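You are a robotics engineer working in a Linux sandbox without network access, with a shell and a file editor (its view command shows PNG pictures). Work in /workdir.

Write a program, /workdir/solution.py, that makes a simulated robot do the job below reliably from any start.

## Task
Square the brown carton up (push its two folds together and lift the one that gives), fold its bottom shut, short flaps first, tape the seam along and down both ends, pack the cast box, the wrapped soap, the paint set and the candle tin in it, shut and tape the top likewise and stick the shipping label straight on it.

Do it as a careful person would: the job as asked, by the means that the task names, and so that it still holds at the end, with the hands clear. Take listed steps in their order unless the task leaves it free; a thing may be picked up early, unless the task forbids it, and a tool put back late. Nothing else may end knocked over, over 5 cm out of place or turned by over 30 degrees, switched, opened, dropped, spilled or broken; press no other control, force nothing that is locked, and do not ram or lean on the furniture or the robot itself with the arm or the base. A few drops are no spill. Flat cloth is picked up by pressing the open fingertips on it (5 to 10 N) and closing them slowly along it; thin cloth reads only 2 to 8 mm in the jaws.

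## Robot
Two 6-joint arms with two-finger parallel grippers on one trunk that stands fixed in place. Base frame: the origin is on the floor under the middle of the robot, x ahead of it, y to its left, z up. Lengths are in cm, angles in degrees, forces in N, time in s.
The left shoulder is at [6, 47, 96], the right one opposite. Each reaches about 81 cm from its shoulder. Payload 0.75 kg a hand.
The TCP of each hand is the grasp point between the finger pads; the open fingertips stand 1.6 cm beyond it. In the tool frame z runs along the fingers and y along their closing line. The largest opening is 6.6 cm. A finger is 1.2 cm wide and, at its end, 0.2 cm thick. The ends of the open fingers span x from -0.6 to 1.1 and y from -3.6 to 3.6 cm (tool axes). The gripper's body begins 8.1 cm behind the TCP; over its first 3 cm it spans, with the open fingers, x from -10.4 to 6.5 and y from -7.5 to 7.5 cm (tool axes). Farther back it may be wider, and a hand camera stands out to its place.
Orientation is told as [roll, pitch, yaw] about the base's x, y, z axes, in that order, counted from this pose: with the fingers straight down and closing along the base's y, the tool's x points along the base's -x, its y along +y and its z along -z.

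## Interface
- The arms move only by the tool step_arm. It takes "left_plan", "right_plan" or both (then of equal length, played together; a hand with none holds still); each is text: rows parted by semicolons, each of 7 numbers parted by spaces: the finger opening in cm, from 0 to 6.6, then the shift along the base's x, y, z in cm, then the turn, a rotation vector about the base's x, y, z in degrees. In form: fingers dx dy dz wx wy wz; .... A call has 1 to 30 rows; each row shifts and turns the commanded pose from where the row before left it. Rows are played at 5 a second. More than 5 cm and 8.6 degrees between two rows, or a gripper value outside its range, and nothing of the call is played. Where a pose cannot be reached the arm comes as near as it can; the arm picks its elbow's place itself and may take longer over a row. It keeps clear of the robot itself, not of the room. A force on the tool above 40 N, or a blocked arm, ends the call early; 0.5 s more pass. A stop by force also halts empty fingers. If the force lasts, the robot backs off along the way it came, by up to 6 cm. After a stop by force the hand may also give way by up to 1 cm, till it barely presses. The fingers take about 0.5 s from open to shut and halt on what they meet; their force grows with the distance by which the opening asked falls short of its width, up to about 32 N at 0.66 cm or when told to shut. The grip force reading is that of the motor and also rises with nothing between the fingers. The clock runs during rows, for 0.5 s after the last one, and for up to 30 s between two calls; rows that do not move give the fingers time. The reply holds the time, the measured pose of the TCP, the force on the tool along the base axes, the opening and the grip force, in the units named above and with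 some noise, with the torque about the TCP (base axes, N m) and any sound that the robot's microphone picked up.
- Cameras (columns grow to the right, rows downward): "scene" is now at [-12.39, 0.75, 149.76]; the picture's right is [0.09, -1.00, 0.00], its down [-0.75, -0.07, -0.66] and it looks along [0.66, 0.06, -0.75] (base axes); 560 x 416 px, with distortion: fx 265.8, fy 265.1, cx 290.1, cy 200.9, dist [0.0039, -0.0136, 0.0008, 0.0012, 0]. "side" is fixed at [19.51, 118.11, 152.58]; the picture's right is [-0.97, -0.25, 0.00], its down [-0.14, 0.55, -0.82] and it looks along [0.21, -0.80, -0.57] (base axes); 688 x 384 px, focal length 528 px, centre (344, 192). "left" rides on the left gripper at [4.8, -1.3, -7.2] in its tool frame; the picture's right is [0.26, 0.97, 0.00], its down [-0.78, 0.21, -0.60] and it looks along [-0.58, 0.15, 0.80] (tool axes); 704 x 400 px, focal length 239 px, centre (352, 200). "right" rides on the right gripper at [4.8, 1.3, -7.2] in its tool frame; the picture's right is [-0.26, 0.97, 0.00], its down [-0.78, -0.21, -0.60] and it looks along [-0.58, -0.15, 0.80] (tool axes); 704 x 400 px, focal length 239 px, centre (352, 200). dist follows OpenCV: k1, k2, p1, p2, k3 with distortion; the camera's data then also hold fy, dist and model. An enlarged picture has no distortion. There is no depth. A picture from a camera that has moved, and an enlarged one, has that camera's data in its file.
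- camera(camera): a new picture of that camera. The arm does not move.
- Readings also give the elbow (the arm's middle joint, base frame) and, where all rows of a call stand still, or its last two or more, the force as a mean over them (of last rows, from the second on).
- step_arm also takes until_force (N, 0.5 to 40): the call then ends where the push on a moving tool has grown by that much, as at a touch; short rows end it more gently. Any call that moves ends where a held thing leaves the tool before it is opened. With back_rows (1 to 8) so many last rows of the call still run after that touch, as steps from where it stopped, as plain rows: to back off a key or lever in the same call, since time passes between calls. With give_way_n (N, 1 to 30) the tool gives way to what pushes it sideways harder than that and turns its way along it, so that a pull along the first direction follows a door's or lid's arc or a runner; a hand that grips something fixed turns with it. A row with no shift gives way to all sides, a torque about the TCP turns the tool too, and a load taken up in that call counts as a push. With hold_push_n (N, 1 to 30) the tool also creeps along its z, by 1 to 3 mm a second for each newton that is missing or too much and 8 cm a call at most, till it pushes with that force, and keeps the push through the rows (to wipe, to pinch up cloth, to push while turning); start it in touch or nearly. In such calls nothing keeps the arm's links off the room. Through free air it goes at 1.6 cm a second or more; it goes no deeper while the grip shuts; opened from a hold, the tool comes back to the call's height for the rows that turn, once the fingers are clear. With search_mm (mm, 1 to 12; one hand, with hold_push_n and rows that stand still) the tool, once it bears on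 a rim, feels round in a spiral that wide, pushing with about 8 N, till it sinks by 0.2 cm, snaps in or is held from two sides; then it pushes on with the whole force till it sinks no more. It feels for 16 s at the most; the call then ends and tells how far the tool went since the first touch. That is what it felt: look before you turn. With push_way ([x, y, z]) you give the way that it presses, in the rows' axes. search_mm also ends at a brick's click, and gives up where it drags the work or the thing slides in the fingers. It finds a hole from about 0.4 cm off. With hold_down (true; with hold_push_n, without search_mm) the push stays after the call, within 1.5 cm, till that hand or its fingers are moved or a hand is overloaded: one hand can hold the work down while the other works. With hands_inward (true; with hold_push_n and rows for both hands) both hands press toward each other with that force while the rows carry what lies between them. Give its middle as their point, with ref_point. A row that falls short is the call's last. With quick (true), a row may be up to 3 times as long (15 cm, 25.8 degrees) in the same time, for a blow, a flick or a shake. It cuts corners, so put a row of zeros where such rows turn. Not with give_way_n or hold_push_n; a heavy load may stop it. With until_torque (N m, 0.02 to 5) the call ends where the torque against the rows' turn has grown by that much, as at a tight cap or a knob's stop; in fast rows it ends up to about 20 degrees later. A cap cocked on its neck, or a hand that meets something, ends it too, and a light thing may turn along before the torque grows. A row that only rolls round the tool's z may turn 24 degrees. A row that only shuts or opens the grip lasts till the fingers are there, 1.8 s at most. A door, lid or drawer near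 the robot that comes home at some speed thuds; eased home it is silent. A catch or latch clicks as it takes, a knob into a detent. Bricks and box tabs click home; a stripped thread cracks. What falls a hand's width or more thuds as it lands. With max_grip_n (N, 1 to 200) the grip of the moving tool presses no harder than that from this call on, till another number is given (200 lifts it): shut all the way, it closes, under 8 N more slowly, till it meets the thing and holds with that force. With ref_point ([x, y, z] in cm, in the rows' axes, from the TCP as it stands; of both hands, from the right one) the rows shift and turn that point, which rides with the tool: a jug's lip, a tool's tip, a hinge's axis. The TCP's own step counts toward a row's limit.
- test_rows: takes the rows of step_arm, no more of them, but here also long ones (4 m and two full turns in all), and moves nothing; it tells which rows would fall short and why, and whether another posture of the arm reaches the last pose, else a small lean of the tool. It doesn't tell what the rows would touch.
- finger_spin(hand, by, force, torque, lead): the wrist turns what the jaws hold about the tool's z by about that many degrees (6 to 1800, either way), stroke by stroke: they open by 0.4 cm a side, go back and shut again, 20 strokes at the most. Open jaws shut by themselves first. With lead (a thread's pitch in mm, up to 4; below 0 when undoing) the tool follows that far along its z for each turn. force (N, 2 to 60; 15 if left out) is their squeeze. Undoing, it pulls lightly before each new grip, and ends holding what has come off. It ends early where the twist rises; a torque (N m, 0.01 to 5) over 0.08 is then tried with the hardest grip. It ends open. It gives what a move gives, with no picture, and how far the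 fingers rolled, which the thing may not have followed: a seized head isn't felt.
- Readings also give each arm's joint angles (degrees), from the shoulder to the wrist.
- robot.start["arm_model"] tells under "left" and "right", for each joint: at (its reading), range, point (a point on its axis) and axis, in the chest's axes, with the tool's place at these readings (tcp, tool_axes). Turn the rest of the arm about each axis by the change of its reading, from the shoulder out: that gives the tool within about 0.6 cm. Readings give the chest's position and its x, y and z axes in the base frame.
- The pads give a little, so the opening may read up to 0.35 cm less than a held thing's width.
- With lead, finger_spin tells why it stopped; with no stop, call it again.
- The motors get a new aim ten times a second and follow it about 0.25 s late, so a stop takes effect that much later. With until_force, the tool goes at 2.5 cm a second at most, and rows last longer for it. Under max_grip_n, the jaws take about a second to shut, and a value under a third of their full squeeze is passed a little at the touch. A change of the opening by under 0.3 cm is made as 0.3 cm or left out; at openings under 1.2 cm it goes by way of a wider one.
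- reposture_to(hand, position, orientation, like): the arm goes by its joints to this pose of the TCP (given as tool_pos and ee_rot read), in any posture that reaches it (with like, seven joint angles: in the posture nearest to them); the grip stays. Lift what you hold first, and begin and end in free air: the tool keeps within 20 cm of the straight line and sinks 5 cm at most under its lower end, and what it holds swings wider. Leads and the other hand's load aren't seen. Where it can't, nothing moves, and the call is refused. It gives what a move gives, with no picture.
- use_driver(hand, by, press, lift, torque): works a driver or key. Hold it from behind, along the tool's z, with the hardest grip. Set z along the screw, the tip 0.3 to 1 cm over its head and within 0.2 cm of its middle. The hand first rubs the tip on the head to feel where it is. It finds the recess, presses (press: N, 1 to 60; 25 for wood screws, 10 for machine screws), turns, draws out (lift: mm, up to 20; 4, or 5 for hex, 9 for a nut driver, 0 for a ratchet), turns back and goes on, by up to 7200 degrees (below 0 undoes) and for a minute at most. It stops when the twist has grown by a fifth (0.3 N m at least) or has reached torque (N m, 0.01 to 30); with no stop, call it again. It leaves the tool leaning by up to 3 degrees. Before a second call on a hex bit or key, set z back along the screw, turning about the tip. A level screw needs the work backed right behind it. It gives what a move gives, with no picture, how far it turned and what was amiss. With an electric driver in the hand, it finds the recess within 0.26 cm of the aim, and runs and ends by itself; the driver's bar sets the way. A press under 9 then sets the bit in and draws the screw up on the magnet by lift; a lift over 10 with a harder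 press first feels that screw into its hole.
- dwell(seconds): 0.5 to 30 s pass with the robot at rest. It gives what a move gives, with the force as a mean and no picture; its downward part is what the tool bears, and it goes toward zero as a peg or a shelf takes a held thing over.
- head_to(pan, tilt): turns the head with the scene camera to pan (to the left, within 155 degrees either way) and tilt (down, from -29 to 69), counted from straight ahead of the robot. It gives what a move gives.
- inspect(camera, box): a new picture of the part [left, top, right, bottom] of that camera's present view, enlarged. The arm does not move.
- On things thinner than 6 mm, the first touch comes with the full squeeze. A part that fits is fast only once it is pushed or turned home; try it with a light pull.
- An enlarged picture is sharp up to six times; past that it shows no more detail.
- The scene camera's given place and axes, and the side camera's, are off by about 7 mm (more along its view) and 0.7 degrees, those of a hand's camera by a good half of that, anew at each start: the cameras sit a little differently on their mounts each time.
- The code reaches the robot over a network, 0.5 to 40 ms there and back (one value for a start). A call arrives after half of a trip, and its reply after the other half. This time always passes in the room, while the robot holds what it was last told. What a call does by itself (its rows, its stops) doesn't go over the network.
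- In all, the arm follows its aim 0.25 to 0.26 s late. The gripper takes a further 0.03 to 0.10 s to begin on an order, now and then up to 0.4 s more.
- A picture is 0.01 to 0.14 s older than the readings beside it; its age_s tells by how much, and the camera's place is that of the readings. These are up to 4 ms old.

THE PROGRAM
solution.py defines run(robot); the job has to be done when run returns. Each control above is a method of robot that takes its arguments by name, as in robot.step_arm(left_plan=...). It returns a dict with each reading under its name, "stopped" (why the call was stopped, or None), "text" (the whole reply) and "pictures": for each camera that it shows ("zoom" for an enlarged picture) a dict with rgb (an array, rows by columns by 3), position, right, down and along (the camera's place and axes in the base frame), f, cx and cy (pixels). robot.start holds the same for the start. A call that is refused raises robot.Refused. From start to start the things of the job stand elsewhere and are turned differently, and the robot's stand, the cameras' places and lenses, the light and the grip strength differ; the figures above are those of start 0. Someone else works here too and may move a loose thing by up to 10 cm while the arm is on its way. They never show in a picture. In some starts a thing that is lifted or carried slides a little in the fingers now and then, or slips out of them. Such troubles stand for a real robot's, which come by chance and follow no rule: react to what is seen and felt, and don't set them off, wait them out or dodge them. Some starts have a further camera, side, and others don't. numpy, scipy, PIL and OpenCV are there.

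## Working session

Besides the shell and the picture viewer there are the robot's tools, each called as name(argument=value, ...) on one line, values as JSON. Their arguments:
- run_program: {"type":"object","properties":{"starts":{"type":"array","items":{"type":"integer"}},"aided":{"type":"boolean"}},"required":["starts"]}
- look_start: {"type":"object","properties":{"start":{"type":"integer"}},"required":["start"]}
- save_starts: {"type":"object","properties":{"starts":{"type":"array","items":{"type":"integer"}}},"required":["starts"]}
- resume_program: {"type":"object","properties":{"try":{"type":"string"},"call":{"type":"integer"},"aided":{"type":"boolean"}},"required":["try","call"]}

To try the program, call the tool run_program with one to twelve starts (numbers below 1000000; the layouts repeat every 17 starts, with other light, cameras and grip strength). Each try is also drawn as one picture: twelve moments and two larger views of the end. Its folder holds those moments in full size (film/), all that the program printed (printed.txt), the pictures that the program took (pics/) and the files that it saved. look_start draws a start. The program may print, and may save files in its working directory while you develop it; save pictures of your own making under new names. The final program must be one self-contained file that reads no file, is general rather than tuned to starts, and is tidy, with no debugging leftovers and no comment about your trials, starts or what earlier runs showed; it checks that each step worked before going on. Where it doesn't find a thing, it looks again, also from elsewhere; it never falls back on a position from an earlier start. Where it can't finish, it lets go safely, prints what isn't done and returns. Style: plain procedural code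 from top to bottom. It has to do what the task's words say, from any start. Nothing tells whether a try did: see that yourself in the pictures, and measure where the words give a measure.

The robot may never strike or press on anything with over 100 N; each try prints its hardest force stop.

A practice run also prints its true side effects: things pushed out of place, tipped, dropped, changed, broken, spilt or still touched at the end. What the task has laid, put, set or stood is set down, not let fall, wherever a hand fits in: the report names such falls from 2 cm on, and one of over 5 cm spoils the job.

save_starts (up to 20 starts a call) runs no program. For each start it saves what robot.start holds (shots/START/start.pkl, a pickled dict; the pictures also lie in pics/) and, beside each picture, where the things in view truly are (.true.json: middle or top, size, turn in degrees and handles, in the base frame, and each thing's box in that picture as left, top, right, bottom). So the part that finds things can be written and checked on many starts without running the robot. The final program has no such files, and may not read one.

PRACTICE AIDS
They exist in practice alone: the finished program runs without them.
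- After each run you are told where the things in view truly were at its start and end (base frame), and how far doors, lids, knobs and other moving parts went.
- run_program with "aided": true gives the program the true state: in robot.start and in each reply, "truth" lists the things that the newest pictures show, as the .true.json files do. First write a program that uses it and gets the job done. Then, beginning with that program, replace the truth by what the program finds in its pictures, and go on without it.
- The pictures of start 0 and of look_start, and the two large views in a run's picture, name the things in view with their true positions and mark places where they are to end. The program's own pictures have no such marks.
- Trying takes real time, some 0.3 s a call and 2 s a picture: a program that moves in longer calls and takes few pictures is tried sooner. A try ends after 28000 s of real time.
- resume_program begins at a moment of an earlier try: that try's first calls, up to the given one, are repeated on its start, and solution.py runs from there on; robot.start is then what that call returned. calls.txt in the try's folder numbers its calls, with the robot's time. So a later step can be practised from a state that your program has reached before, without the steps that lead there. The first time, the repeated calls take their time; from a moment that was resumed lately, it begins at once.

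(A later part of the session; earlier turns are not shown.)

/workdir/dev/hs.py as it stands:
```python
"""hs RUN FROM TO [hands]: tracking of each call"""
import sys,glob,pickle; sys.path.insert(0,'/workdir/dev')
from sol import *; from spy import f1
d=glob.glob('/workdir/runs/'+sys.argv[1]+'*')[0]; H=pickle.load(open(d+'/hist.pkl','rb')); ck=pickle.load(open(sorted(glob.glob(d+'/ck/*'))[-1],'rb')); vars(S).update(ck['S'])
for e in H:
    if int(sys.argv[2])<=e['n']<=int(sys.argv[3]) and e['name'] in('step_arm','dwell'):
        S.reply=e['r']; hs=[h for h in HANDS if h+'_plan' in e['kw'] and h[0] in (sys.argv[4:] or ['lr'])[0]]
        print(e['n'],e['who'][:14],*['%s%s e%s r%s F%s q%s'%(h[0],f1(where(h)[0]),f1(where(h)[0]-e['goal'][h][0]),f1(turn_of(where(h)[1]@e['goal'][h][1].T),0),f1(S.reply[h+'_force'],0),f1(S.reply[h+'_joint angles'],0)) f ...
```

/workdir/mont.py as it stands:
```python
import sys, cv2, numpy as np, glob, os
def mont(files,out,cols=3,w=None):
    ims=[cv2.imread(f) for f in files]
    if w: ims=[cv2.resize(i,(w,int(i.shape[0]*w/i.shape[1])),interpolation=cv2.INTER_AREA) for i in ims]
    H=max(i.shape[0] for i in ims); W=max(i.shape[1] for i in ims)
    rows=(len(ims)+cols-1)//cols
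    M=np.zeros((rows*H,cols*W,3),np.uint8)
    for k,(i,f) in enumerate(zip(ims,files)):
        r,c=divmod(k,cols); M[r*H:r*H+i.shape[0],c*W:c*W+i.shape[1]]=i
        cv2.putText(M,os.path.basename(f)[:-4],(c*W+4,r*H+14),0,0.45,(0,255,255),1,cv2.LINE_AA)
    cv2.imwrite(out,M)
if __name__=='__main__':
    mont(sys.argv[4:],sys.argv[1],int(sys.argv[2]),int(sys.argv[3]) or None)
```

View /workdir/v/a.png

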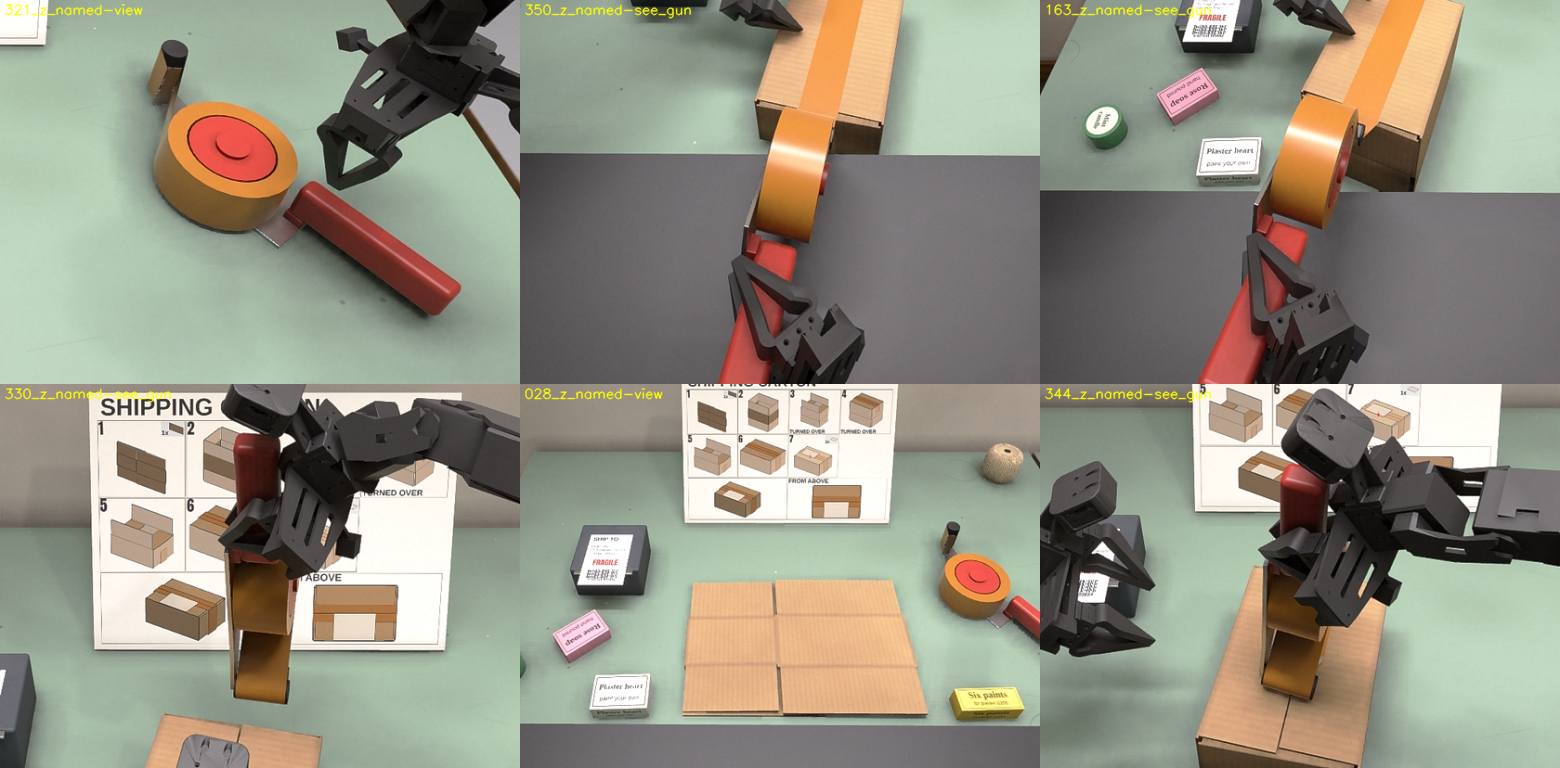

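```bash
cd /workdir; ./lgs 085_start223 4 4 "heard\|  carton" 130 | awk '$1>=176 && $1<=186'; grep -h "^... near\|(10.6,-0.4" runs/085*/log.txt | cut -c1-66 | paste - - | head -30; ./lgs 085_start228 6 6 "zzzz" 170 | awk '$1>=205'
```

```text
176 (3.5,-0.4,10) true (3.2,-0.8,1.1) -est (0.4,-0.2,-0.2) dR (-6,-8,2) T-0.01 C (-0.3,-0.1,-0.3) rr
177 saw0.74 true (3.2,-0.8,1.1) -est (-0.0,0.0,0.0) dR (-6,-8,2) slip (-7,-8,2) (0.8,0.1,0.6)
178 (10.6,-0.4,10) true (10.2,-0.4,1.1) -est (-0.0,0.1,0.1) dR (-7,-8,2) T-0.21 C (-0.3,-0.1,-0.3) r
180 pinned l e(-0.3,-0.6,1.7) F(5,-4,18) | (31.4,-11.4,86.4) -21 90
182 (13.9,1.5,75) true (14.7,-0.7,0.7) -est (1.0,-0.2,-2.0) dR (-4,-8,-4) T-0.48 C (-0.3,-0.1,-0.3) 
183 saw0.67 true (14.8,-0.7,0.5) -est (-0.2,-0.1,-0.2) dR (-4,-8,-4) slip (-4,-8,-4) (0.6,-0.0,0.6)
184 near true (13.3,-0.8,-1.8) -est (-0.1,-0.0,-0.1) dR (-4,-9,-4) T-0.42 C (-0.3,-0.1,-0.3) 
185 (10.6,-3.6,71) true (12.5,0.3,-4.7) -est (0.8,2.8,-0.8) dR (7,-19,-3) T-0.69 C (-0.0,-0.9,3.7) srr
186 (16,8,35) true (17.2,-0.0,7.5) -est (0.7,2.5,-0.1) dR (8,-19,-3) T-0.22 C (-0.0,-0.9,3.7) s
168 (10.6,-0.4,10) true (9.4,-0.6,1.5) -est (-0.7,-0.5,-0.4) dR (-	174 near true (13.1,-0.8,-1.4) -est (-0.1,0.1,0.3) dR (-5,-10,-3) 
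386 (10.6,-0.4,10) true (10.2,-1.0,1.4) -est (-0.7,-0.2,-0.4) dR (	392 near true (14.0,-0.3,-1.1) -est (-0.3,0.3,0.4) dR (-4,-10,-2) 
178 (10.6,-0.4,10) true (10.2,-0.4,1.1) -est (-0.0,0.1,0.1) dR (-7	184 near true (13.3,-0.8,-1.8) -est (-0.1,-0.0,-0.1) dR (-4,-9,-4)
241 (10.6,-0.4,10) true (10.4,-0.5,1.2) -est (0.5,-0.1,-0.1) dR (-	245 near true (13.3,-1.0,-1.7) -est (0.1,-0.2,-0.4) dR (-4,-16,-4)
427 (10.6,-0.4,10) true (10.2,-1.2,1.3) -est (-0.3,-0.1,-0.7) dR (	433 near true (14.1,-0.4,-1.0) -est (-0.1,0.5,0.4) dR (-4,-12,-4) 
477 (10.6,-0.4,10) true (10.2,-0.8,1.2) -est (-0.0,-0.0,-0.3) dR (	481 near true (13.9,-0.6,-1.2) -est (-0.3,0.2,0.2) dR (-4,-13,-4) 
527 (10.6,-0.4,10) true (9.3,1.1,1.5) -est (-0.5,2.1,-0.4) dR (-6,	531 near true (13.8,-0.4,-1.7) -est (0.1,0.3,-0.8) dR (-4,-22,-4) 
158 (10.6,-0.4,10) true (9.6,-0.9,1.2) -est (0.2,0.2,-0.0) dR (-9,	164 near true (13.3,-1.0,-1.6) -est (0.3,0.1,-0.3) dR (-6,-5,-1) T
345 (10.6,-0.4,10) true (10.1,-0.8,1.2) -est (0.0,-0.0,-0.3) dR (-	351 near true (13.9,-0.9,-0.5) -est (0.1,0.2,0.9) dR (-5,-11,-3) T
405 (10.6,-0.4,10) true (10.8,0.2,1.1) -est (0.7,1.0,0.2) dR (-7,-	409 near true (13.9,-0.6,-1.3) -est (0.3,0.3,-0.4) dR (-6,-13,-1) 
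454 (10.6,-0.4,10) true (10.1,-0.6,1.2) -est (-0.0,0.4,-0.6) dR (-	458 near true (13.7,-0.5,-0.5) -est (0.1,0.6,1.1) dR (-4,-13,-3) T
138 (10.6,-0.4,10) true (10.1,-0.7,1.1) -est (-0.0,0.0,-0.4) dR (-	144 near true (13.4,-1.0,-1.3) -est (0.2,0.1,-0.1) dR (-5,-8,-1) T
147 (10.6,-0.4,10) true (10.2,-0.6,1.1) -est (0.2,0.1,-0.4) dR (-5	153 near true (13.4,-0.4,-1.2) -est (0.4,0.4,0.4) dR (-5,-6,1) T-0
200 (10.6,-0.4,10) true (10.9,-0.2,1.5) -est (0.9,0.3,0.3) dR (-4,	204 near true (13.6,-0.3,-1.4) -est (0.5,0.2,0.1) dR (-2,-1,1) T-0
251 (10.6,-0.4,10) true (11.1,-0.4,1.2) -est (0.9,0.1,0.3) dR (-0,	255 near true (13.5,-0.4,-1.1) -est (0.4,0.2,0.3) dR (-1,-2,1) T-0
474 (10.6,-0.4,10) true (11.1,-0.5,1.2) -est (0.6,0.2,-0.0) dR (-4	480 near true (14.0,-1.0,-1.1) -est (0.4,0.0,0.0) dR (-2,-3,1) T-0
526 (10.6,-0.4,10) true (11.2,-0.5,1.1) -est (0.7,0.0,0.0) dR (-1,	530 near true (14.0,-0.9,-1.0) -est (0.4,-0.0,0.2) dR (-2,-3,1) T-
576 (10.6,-0.4,10) true (10.6,-1.1,1.3) -est (0.7,-0.1,0.1) dR (-0	580 near true (13.9,-1.1,-1.3) -est (0.5,-0.1,0.0) dR (-1,-2,-0) T
213 (10.6,-0.4,10) true (11.4,-0.7,0.9) -est (0.6,-0.3,-0.0) dR (-	219 near true (13.1,-0.8,-0.3) -est (-0.5,0.2,1.3) dR (-5,-5,2) T-
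440 (10.6,-0.4,10) true (10.4,-1.1,1.2) -est (-0.2,-0.3,-0.1) dR (	446 near true (13.8,0.6,-0.7) -est (0.1,1.6,0.5) dR (-8,-8,1) T-0.
262 (10.6,-0.4,10) true (10.4,0.3,1.1) -est (-0.8,0.8,-0.0) dR (-6	268 near true (13.4,-0.5,-1.8) -est (-0.7,0.0,-0.5) dR (-3,-8,-4) 
272 near true (13.8,-1.3,-1.2) -est (-0.5,-0.0,0.5) dR (11,-22,-8)	277 near true (14.4,-0.5,-1.5) -est (-0.7,-0.0,0.1) dR (11,-21,-8)
333 (10.6,-0.4,10) true (11.3,-0.4,1.0) -est (-0.1,0.0,0.2) dR (-4	337 near true (13.2,-0.5,-0.8) -est (-1.0,0.2,0.8) dR (-2,-9,-5) T
382 (10.6,-0.4,10) true (11.2,-0.2,1.0) -est (-0.2,0.1,0.2) dR (-9	386 near true (13.5,-0.4,-1.2) -est (-0.9,0.3,0.5) dR (-3,-6,-5) T
579 (10.6,-0.4,10) true (10.5,0.3,1.2) -est (-0.8,1.0,-0.4) dR (-7	586 near true (13.9,-0.4,-1.4) -est (-0.7,0.3,-0.4) dR (-4,-9,-4) 
642 (10.6,-0.4,10) true (10.2,-0.6,1.3) -est (-0.8,0.2,-0.1) dR (-	646 near true (13.9,-1.4,-1.8) -est (-0.5,-1.0,-0.7) dR (6,-21,0) 
652 near true (14.1,-1.8,-1.6) -est (-0.8,0.2,-0.3) dR (5,-22,2) T	657 near true (14.2,0.3,-1.4) -est (-0.6,0.4,-0.0) dR (7,-20,-1) T
702 (10.6,-0.4,10) true (10.2,0.2,1.3) -est (-0.8,0.9,0.0) dR (-9,	706 near true (13.9,-0.7,-1.6) -est (-0.7,0.3,-0.3) dR (-3,-8,-5) 
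208 carton [ 37.18 -5.26 227.43] [0.27 0.22 0.43] 1.00 0 -61 0 | (42.5,-10.7,79.0) -133 90
208 carton [ 37.18 -5.26 227.43] [0.27 0.22 0.43] 1.00 0 -61 0 | (42.5,-10.7,79.0) -133 90
208 carton [ 37.46 -5.34 227.86] [0.55 0.14 0.86] 0.90 0 -30 0 | (42.5,-10.7,79.0) -133 90
208 carton [ 37.46 -5.34 227.86] [0.55 0.14 0.86] 0.90 0 0 0 | (42.5,-10.7,79.0) -133 90
209 chose [ 37.18 -5.26 227.43] room 1.3
211 again wrapped soap [37.41 22.16 91.22] err [-0.19 0.26 1.22] 0.96
213 missed l e(0.7,-0.4,1.4) F(-10,9,21) ktf=-61 | (42.5,-10.7,79.0) -133 90
218 again wrapped soap [42.03 18. 98.94] err [-0.47 0.2 -1.06] 0.98
220 again wrapped soap [ 42.47 18.14 100.82] err [-0.03 0.34 0.82] 0.98
224 missed l e(0.1,0.2,0.8) F(-8,3,32) ktf=-86 ltf=88 | (53.6,3.9,79.0) -81 90
229 again wrapped soap [ 42.71 18.3 101.58] err [-0.09 0.3 0.58] 0.91
233 ! pick_up<pack_one row 5 (left hand): F passed its limit at 51 N (the readings 
233 missed l e(0.0,0.0,0.0) F(-1,-0,7) ktf=-61 ltf=48 | (54.1,3.4,79.0) -79 90
238 again wrapped soap [ 42.71 18.36 101.54] err [-0.09 0.36 0.54] 0.95
242 ! pick_up<pack_one row 5 (left hand): F passed its limit at 49 N (the readings 
242 missed l e(0.0,0.0,0.0) F(-2,1,4) ktf=-61 ltf=53 | (54.1,3.3,79.0) -80 90
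245 FAILED Trouble('I cannot take hold of the wrapped soap') | (54.1,3.3,79.0) -80 90 
```

```bash
cd /workdir; cat dev/src/85_pack.py
```

```text
# ---------------------------------------------------------------- turning the carton over
DIAGONAL = 34.6  # degrees between the carton's length and the line through two opposite corners
GRIP_BEFORE, GRIP_AFTER, ALOFT = 84.3, 81.1, 96.0  # heights of that line
SHELL = sheet(22.6, 15.7, (TABLE - GRIP_BEFORE, 0, GRIP_AFTER - TABLE))


def rolled_axes(place, rolled):
    return rz(place[2]) @ turn(rolled * rz(-DIAGONAL)[:, 0])


def at_corners(place, z, dip, rolled=0, squeeze=1.2):
    """Open hands astride two opposite upright edges, the carton rolled about the line between them."""
    axes, inset = rolled_axes(place, rolled), 0.707 * (OPEN / 2 + squeeze)
    return {h: (spot(place, 0, 0, z) + axes @ (s * (11.3 - inset), -s * (7.85 - inset), 0),
                axes @ lean(45 + 90 * s, min(dip, 52.5 + 7.5 * s))) for h, s in SIDE.items()}


def lifting(middle, count):
    return [at_corners(S.carton + (middle - S.carton) * t, 87.5 + (ALOFT - 87.5) * t**0.6, 60 - 45 * t**3)
            for t in np.linspace(0, 1, count + 1)]


def rolling(middle, count):
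    return [at_corners(middle, ALOFT, 15 * cos_sin(rolled)[0], rolled) for rolled in np.linspace(0, 180, count + 1)[1:]]


def lowering(middle, end, dip, count):
    return [at_corners(middle + (end - middle) * min(1, 2 * t), ALOFT + (GRIP_AFTER + 1.6 - ALOFT) * t,
                       -15 - (dip - 15) * min(1, 2 * t), 180) for t in np.linspace(0, 1, count + 1)[1:]]


def upright_place(end):
    return end + (0, 0, 180 - 2 * DIAGONAL)


def plan_turning():
    def room_aloft(middle, least):
        swept = np.vstack([SHELL @ rolled_axes((0, 0, 0), rolled).T for rolled in range(0, 181, 30)]) + ALOFT * UP
        return least_of(least, lambda: slack(rolling(middle, 9)[::-1] + lifting(middle, 4)[1:], least),
                        lambda: floor_room(swept, [middle]))

    def room_below(option, least):
        end, dip = option
        leaving = at_corners(end, GRIP_AFTER + 8, -dip, 180, -3)
        return least_of(least, lambda: end[0] - S.table_x[0] - 10, lambda: floor_room(STANDING, [upright_place(end)]),
                        lambda: slack(lowering(middle, end, dip, 4)[::-1] + [leaving], least),
                        lambda: slack([pinching(upright_place(end))]))

    middle = choose(places_near(np.array([38, -6, 120]), range(100, 141, 10)), room_aloft)[0]
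    return middle, *choose([(cost + 0.01 * abs(dip - 48), (end, dip)) for cost, end in places_near(middle, range(90, 141, 10))
                            for dip in (36, 48, 60)], room_below)[0]


def roll_over():
    """Squeeze the carton between two corners and roll it over in the air."""
    S.width.update(left=OPEN, right=OPEN)
    come_to_carton(lambda place: at_corners(place, GRIP_BEFORE + 9, 60, squeeze=-3.5))
    S.flaps["hinge"] = UPRIGHT
    middle, end, dip = plan_turning()
    move(**at_corners(S.carton, GRIP_BEFORE, 60, squeeze=-2), cm=1.6)
    press(**at_corners(S.carton, GRIP_BEFORE, 60), cm=0.5)
    st('in')  #dev
    press(**per_hand(lifting(middle, 10)), cm=1.5)
    st('up')  #dev
    press(**per_hand(rolling(middle, 24)), cm=1.5, degrees=6)
    st('180')  #dev
    press(**per_hand(lowering(middle, end, dip, 10)), cm=1.2, degrees=4)
    press(**at_corners(end, GRIP_AFTER + 0.5, -dip, 180, 0.9), cm=0.3)
    st('down')  #dev
    press(**at_corners(end, GRIP_AFTER - 0.2, -dip, 180, -2), cm=0.5)
    move(**at_corners(end, GRIP_AFTER + 12, -dip, 180, -5))
    note_carton(upright_place(end), short=0, left=0, right=0)


def turn_over():
    for _ in range(3):
        roll_over()
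        see_carton()
        if np.mean(tape_seen(BOTTOM_UP)) < 0.6:
            return
        note_carton(hinge=BOTTOM_UP, short=95, left=90, right=90)
    raise Trouble("the carton does not turn over")


# ---------------------------------------------------------------- packing
# The hand, where a thing goes (u, v, height of its underside) and the hand's dip. All stay clear of the short flaps' swing.
BERTHS = {"lower": ("left", 2.5, 2.5, 74.6, 76), "upper": ("left", 1.1, 2.5, 77.4, 76),
          "candle tin": ("left", 2.0, -4.3, 74.6, 90), "paint set": ("right", -3.7, 0.6, 74.6, 88)}
PACKING_HEADINGS = range(150, 201, 10)
GRIP_DEPTH = 1.6
SPREAD_FLAP = grid(np.linspace(-11, 11, 9), (-14,), (UPRIGHT - 3.5,))


def spreading(place, angle):
    c, s = cos_sin(angle)
    return spot(place, 0, 5.5 * s - HALF_WIDTH, UPRIGHT + 0.35 + 5.5 * c), lean(place[2] + 90, 60)


def into_carton(place, name):
    """The way of a hand over a long flap, down the middle of the carton and aside to a thing's place."""
    h, u, v, base, dip = S.berths[name]
    z = base + GOODS[name][2] - GRIP_DEPTH
    way = [(0, -20, 95), (0, -9, 93.2), (0, -3, 89.5), (0, -0.5, 87)] if h == "left" else [(0, 14, 95), (0, 0.8, 94.5), (0, 0.5, 88)]
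    way += [(u / 2, -2 if name == "candle tin" else 0, 84), (u, v, max(z, 76.5) + 3.3)]
    return [(spot(place, *point), lean(place[2] + 90, dip, 180)) for point in way + [(u, v, z)]]


def jaw_width(name):
    return min(OPEN, GOODS[name][1] + 2.4)


def holds_on(name, place):
    """The best holds on a thing on the table, each with its hand's points and its room."""
    h, *_, dip = S.berths[name]
    point, holds = spot(place, 0, 0, TABLE + GOODS[name][2] - GRIP_DEPTH), []
    others = [block for key, block in S.blocks.items() if key not in ("table", "carton") and key[0] != name]
    for heading, slant, tilt in grid(range(0, 360, 30) if name == "candle tin" else (place[2], place[2] + 180),
                                     (0, -12, 14), range(-30, 31, 6)):
        pose = point, rz(heading) @ rx(tilt) @ lean(0, dip + slant, 180)
        points = hand_points(pose, jaw_width(name))
        room = min(reach(h, pose) / 4, reach(h, shifted(pose, 9 * UP)) / 4, clearance(points, others) + 0.5, 2)
        if points[16:, 0].min() > 17:
            holds.append((pose, points, room - 0.02 * abs(slant) - 0.05 * abs(tilt)))
    holds.sort(key=lambda hold: -hold[2])
    return list(islice((hold for hold in holds if hold[1][16:, 0].min() > 20 or clear_of_trunk(h, hold[0])), 8))


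def best_hold(holds, place):
    """The best of some holds with the carton at a place, and its room."""
    block = carton_block(place)
    return max(((pose, min(room, clearance(points, [block]))) for pose, points, room in holds), key=lambda pair: pair[1])


def picking_room(name):
    holds = holds_on(name, S.places[name])
    holds = [(pose, points, room + 2 - holds[0][2]) for pose, points, room in holds]
    return lambda place, least: best_hold(holds, place)[1]


def stowing_room(name):
    return lambda place, least: slack([{S.berths[name][0]: pose} for pose in into_carton(place, name)], least, left=5.5)


def spreading_room(place, least):
    return least_of(least, lambda: slack([{"left": spreading(place, angle)} for angle in (40, -120)], least, left=0),
                    lambda: floor_room(SPREAD_FLAP, [place]) + 1)


def first_and_later(first, *later):
    """The room for the next piece of work; it counts for more where the carton can stay for the later ones."""
    def room_of(place, least):
        room = first(place, least)
        if min(room, 2) > max(least, 1.3):
            room = min(room, max(1.3, least_of(1.3, *[lambda f=f: f(place, 1.3) for f in later])))
        return room

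    return room_of


def spread_left_flap():
    """Bend the left flap outward, while the right hand holds the carton, to make room for the hands."""
    S.width["left"] = 0
    travel(left=shifted(spreading(S.carton, 40), 8 * UP))
    move(left=spreading(S.carton, 40))
    press(left=[spreading(S.carton, angle) for angle in range(30, -121, -10)], cm=0.9)
    st('spread', 'left')  #dev
    press(left=[shifted(S.goal["left"], rz(S.carton[2]) @ way) for way in ((0, -4, 1.5), (0, -7, 9))], cm=1.2)
    note_carton(left=-61)


def pick_up(name):
    h, (length, width, height) = S.berths[name][0], GOODS[name]
    for _ in range(4):
        S.width[h] = jaw_width(name)
        come_to(name, lambda place: {h: shifted(best_hold(holds_on(name, place), S.carton)[0], 9 * UP)})
        hold = best_hold(holds_on(name, S.places[name]), S.carton)[0]
        arrive(**{h: backed(hold, GRIP_DEPTH + 1.5)})
        if press(**{h: hold}, cm=0.5) and behind(h)[2] < 0.7:
            jaws(force=15, **{h: 0})
            st('holds', h)  #dev
            if -0.7 < opening(h) - width < 1 and lift(9, h) and opening(h) > width - 0.7:
                S.load[h] = [(placed(cuboid(length, width, TABLE, TABLE + height), S.places[name]) - hold[0]) @ hold[1]]
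                S.taken_from[h] = hold, 9, width - 0.7
                forget(name)
                return
        st('missed', h)  #dev
        jaws(**{h: jaw_width(name)})
        lift(6, h)
        park(h)
    raise Trouble("I cannot take hold of the " + name)


def stow(name):
    """Set the held thing down in the carton; tells whether it stayed in the hand and the carton in its place."""
    h, width = S.berths[name][0], GOODS[name][1]
    come_to_carton(lambda place: {h: into_carton(place, name)[0]})
    way, before = into_carton(S.carton, name), S.carton
    held = opening(h) > width - 0.7
    if held:
        if move(**{h: way[1:-1]}, cm=1.8):
            press(**{h: shifted(way[-1], -0.2 * UP)}, cm=0.5)
        st('set', h)  #dev
        held = opening(h) > width - 0.7
        jaws(**{h: min(OPEN, opening(h) + 1.1)})
        press(**{h: [shifted(S.goal[h], 2 * UP)] + way[-2::-1]}, cm=1.8)
    S.load[h] = []
    see_carton({"left": -61}, {"left": -30}, {"left": 0})
    return held and np.hypot(*(S.carton - before)[:2]) < 2.5


def pack_one(name, *later):
    """Pack a thing, again if it turns up outside; the carton is slid aside where it is in a hand's way."""
    picking, stowing = picking_room(name), stowing_room(name)
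    if S.berths[name][0] == "left":
        if S.flaps["left"] > -45:
            shift_carton(place_for(spreading_room, PACKING_HEADINGS), spread_left_flap)
        bring_carton(first_and_later(picking, stowing, *later), PACKING_HEADINGS)
        pick_up(name)
        bring_carton(first_and_later(stowing, *later), PACKING_HEADINGS)
    else:
        bring_carton(lambda place, least: min(picking(place, least), stowing(place, least)), PACKING_HEADINGS)
        pick_up(name)
    if not stow(name):
        S.taken.discard(name)
        if name in survey(LYING[name][0]):
            S.taken.add(name)
            S.doubts.append("the %s may not lie well in the carton" % name)


def pack():
    """Pack the things, those near the carton first."""
    names = sorted(GOODS, key=lambda name: (name == "paint set", S.places[name][1]))
    S.berths = BERTHS | dict(zip([name for name in names if name not in BERTHS], (BERTHS["lower"], BERTHS["upper"])))
    note_carton(left=-61)
    rooms = [room(name) for name in names for room in (picking_room, stowing_room)]
    place = place_for(first_and_later(lambda p, least: min(spreading_room(p, least), max(rooms[0](p, least), 1)), *rooms), PACKING_HEADINGS)
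    note_carton(left=0)
    shift_carton(place, spread_left_flap)
    for i, name in enumerate(names):
        for _ in range(3):
            if name in S.places:
                pack_one(name, *rooms[2 * i + 2:])
        if name in S.places:
            raise Trouble("the %s slips out of the fingers" % name)
    zoom(spot(S.carton, 0, 0, 82), 13); log(*['%s %s %.0f' % (n[:4], (np.array(D.truth[n]['centre']) - spot(true_carton(), 0, 0, 0)) @ rz(true_carton()[2]), D.truth[n]['tilt']) for n in S.taken if D.truth.get(n, {}).get('n') == D.n and true_carton() is not None])  #dev
```

```bash
cd /workdir; ./lgs 085_start228 6 6 "zzzz" 150 | awk '$1<208' | grep -v " carton \["; python3 dev/hs.py 085_start228 209 226 l | cut -c1-150; R=runs/085_start228/my; ls $R | grep "^2[0-3].*png" | tr '\n' ' '; python3 mont.py v/a.png 3 520 $R/211*.png $R/218*.png $R/22[0-9]*.png runs/085_start228/film/1[01]*
```

```text
176 == 6 packing t=395 wall=999
176 chose [ 37.86 -5.76 227.18] room 1.3
181 pinched r e(-0.3,0.0,-0.4) F(2,0,5) w0.3 | (43.1,-11.2,79.0) -134 90
182 shifted r e(-0.2,0.0,-0.4) F(1,0,4) w0.3 | (43.1,-11.2,79.0) -134 90
186 spread l e(-0.0,0.1,0.9) F(-4,7,7) w0.0 ktf=-119 | (42.5,-10.6,79.0) -133 90
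192 chose [ 37.18 -5.2 227.43] room 1.3
194 again cast box [25.68 20.03 67.43] err [-0.22 0.03 0.43] 0.93
197 holds l e(0.2,-0.3,0.1) F(0,2,6) w5.4 ktf=-61 | (42.5,-10.7,79.0) -133 90
198 chose [ 37.18 -5.2 227.43] room 1.1
203 set l e(-0.1,-0.2,1.1) F(-6,15,17) w5.4 | (42.5,-10.7,79.0) -133 90
210 travel<come_to l(36.8,22.5,83.6) e(-0.7,0.3,-0.4) r(2,2,-0) F(0,-0,2) q(33,15,0,114,15,46,116) fbf=90 kbf=90 lbf=94 ktf=-61 lw=89 | (42.5,-10.7,79
212 arrive<pick_up l(37.4,22.8,78.0) e(0.0,-0.1,-0.0) r(-0,0,0) F(2,-0,3) q(32,22,0,117,21,34,109) fbf=90 kbf=90 lbf=94 rbf=90 ktf=-61 lw=89 | (42.5,-
213 pick_up<pack_o l(38.1,21.8,76.4) e(0.7,-0.4,1.4) r(-1,-2,1) F(-10,9,21) q(32,25,0,116,24,30,106) fbf=90 kbf=90 lbf=94 rbf=90 ktf=-61 lw=89 | (42.5
214 jaws<pick_up l(38.2,21.8,76.4) e(0.8,-0.4,1.4) r(-1,-2,1) F(-10,8,21) q(32,25,0,116,24,30,106) fbf=90 kbf=90 lbf=94 rbf=90 ktf=-61 lw=89 | (42.5,-
215 lift<pick_up l(37.6,22.0,80.7) e(0.2,-0.2,-0.3) r(-0,-0,1) F(-0,1,-4) q(33,19,0,115,18,38,113) fbf=90 kbf=90 lbf=94 ktf=-61 lw=89 | (42.5,-10.7,79
216 travel<park l(27.3,55.7,104.6) e(0.3,-0.3,0.6) r(-1,1,-0) F(5,2,1) q(-22,-23,0,112,0,92,-19)  | (42.5,-10.7,79.0) -133 90
217 travel<come_to l(36.8,22.5,84.0) e(-0.6,0.4,-0.0) r(1,2,-1) F(0,-0,3) q(32,15,0,113,16,47,115) fbf=90 kbf=90 lbf=94 ktf=-61 lw=89 | (42.5,-10.7,79
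219 travel<come_to l(42.3,17.9,83.5) e(0.3,-0.1,-0.5) r(1,2,1) F(-6,6,0) q(45,38,0,76,-12,77,-28) fbf=90 kbf=90 lbf=94 ktf=-61 lw=89 | (42.5,-10.7,79.
221 arrive<pick_up l(42.8,15.3,81.6) e(0.8,-2.0,3.6) r(-3,-3,-3) F(-1,-3,36) q(49,36,0,83,-20,62,-19) fbf=90 kbf=90 lbf=94 ktf=-70 ltf=30 lw=89 | (42.
222 arrive<pick_up l(41.7,18.6,76.0) e(-0.3,1.3,-1.9) r(2,1,3) F(2,-4,17) q(48,42,0,85,-20,63,-15) fbf=90 kbf=90 lbf=94 ktf=-83 ltf=88 lw=89 | (53.6,4
223 arrive<pick_up l(41.5,18.4,76.1) e(-0.5,1.1,-1.8) r(2,2,1) F(2,2,1) q(48,42,0,84,-20,63,-17) fbf=90 kbf=90 lbf=94 ktf=-78 ltf=88 lw=89 | (53.2,3.9
224 pick_up<pack_o l(42.5,18.4,75.8) e(0.1,0.2,0.8) r(1,-0,-0) F(-8,3,32) q(47,42,0,85,-21,60,-16) fbf=90 kbf=90 lbf=94 ktf=-86 ltf=88 lw=89 | (53.6,3
225 jaws<pick_up l(42.5,18.4,75.8) e(0.1,0.2,0.8) r(1,-0,-0) F(-7,3,33) q(47,42,0,85,-21,60,-16) fbf=90 kbf=90 lbf=94 ktf=-86 ltf=88 lw=89 | (53.6,3.9
226 lift<pick_up l(41.8,19.0,78.9) e(-0.6,0.9,-2.1) r(2,2,0) F(-1,1,-4) q(47,38,0,85,-20,65,-19) fbf=90 kbf=90 lbf=93 ktf=-61 ltf=58 lw=89 | (53.3,4.3
201_z_named-view.png 208_z_named-view.png 209_z_named-view.png 211_z_named-view.png 218_z_named-view.png 220_z_named-view.png 229_z_named-view.png 238_z_named-view.png 
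```

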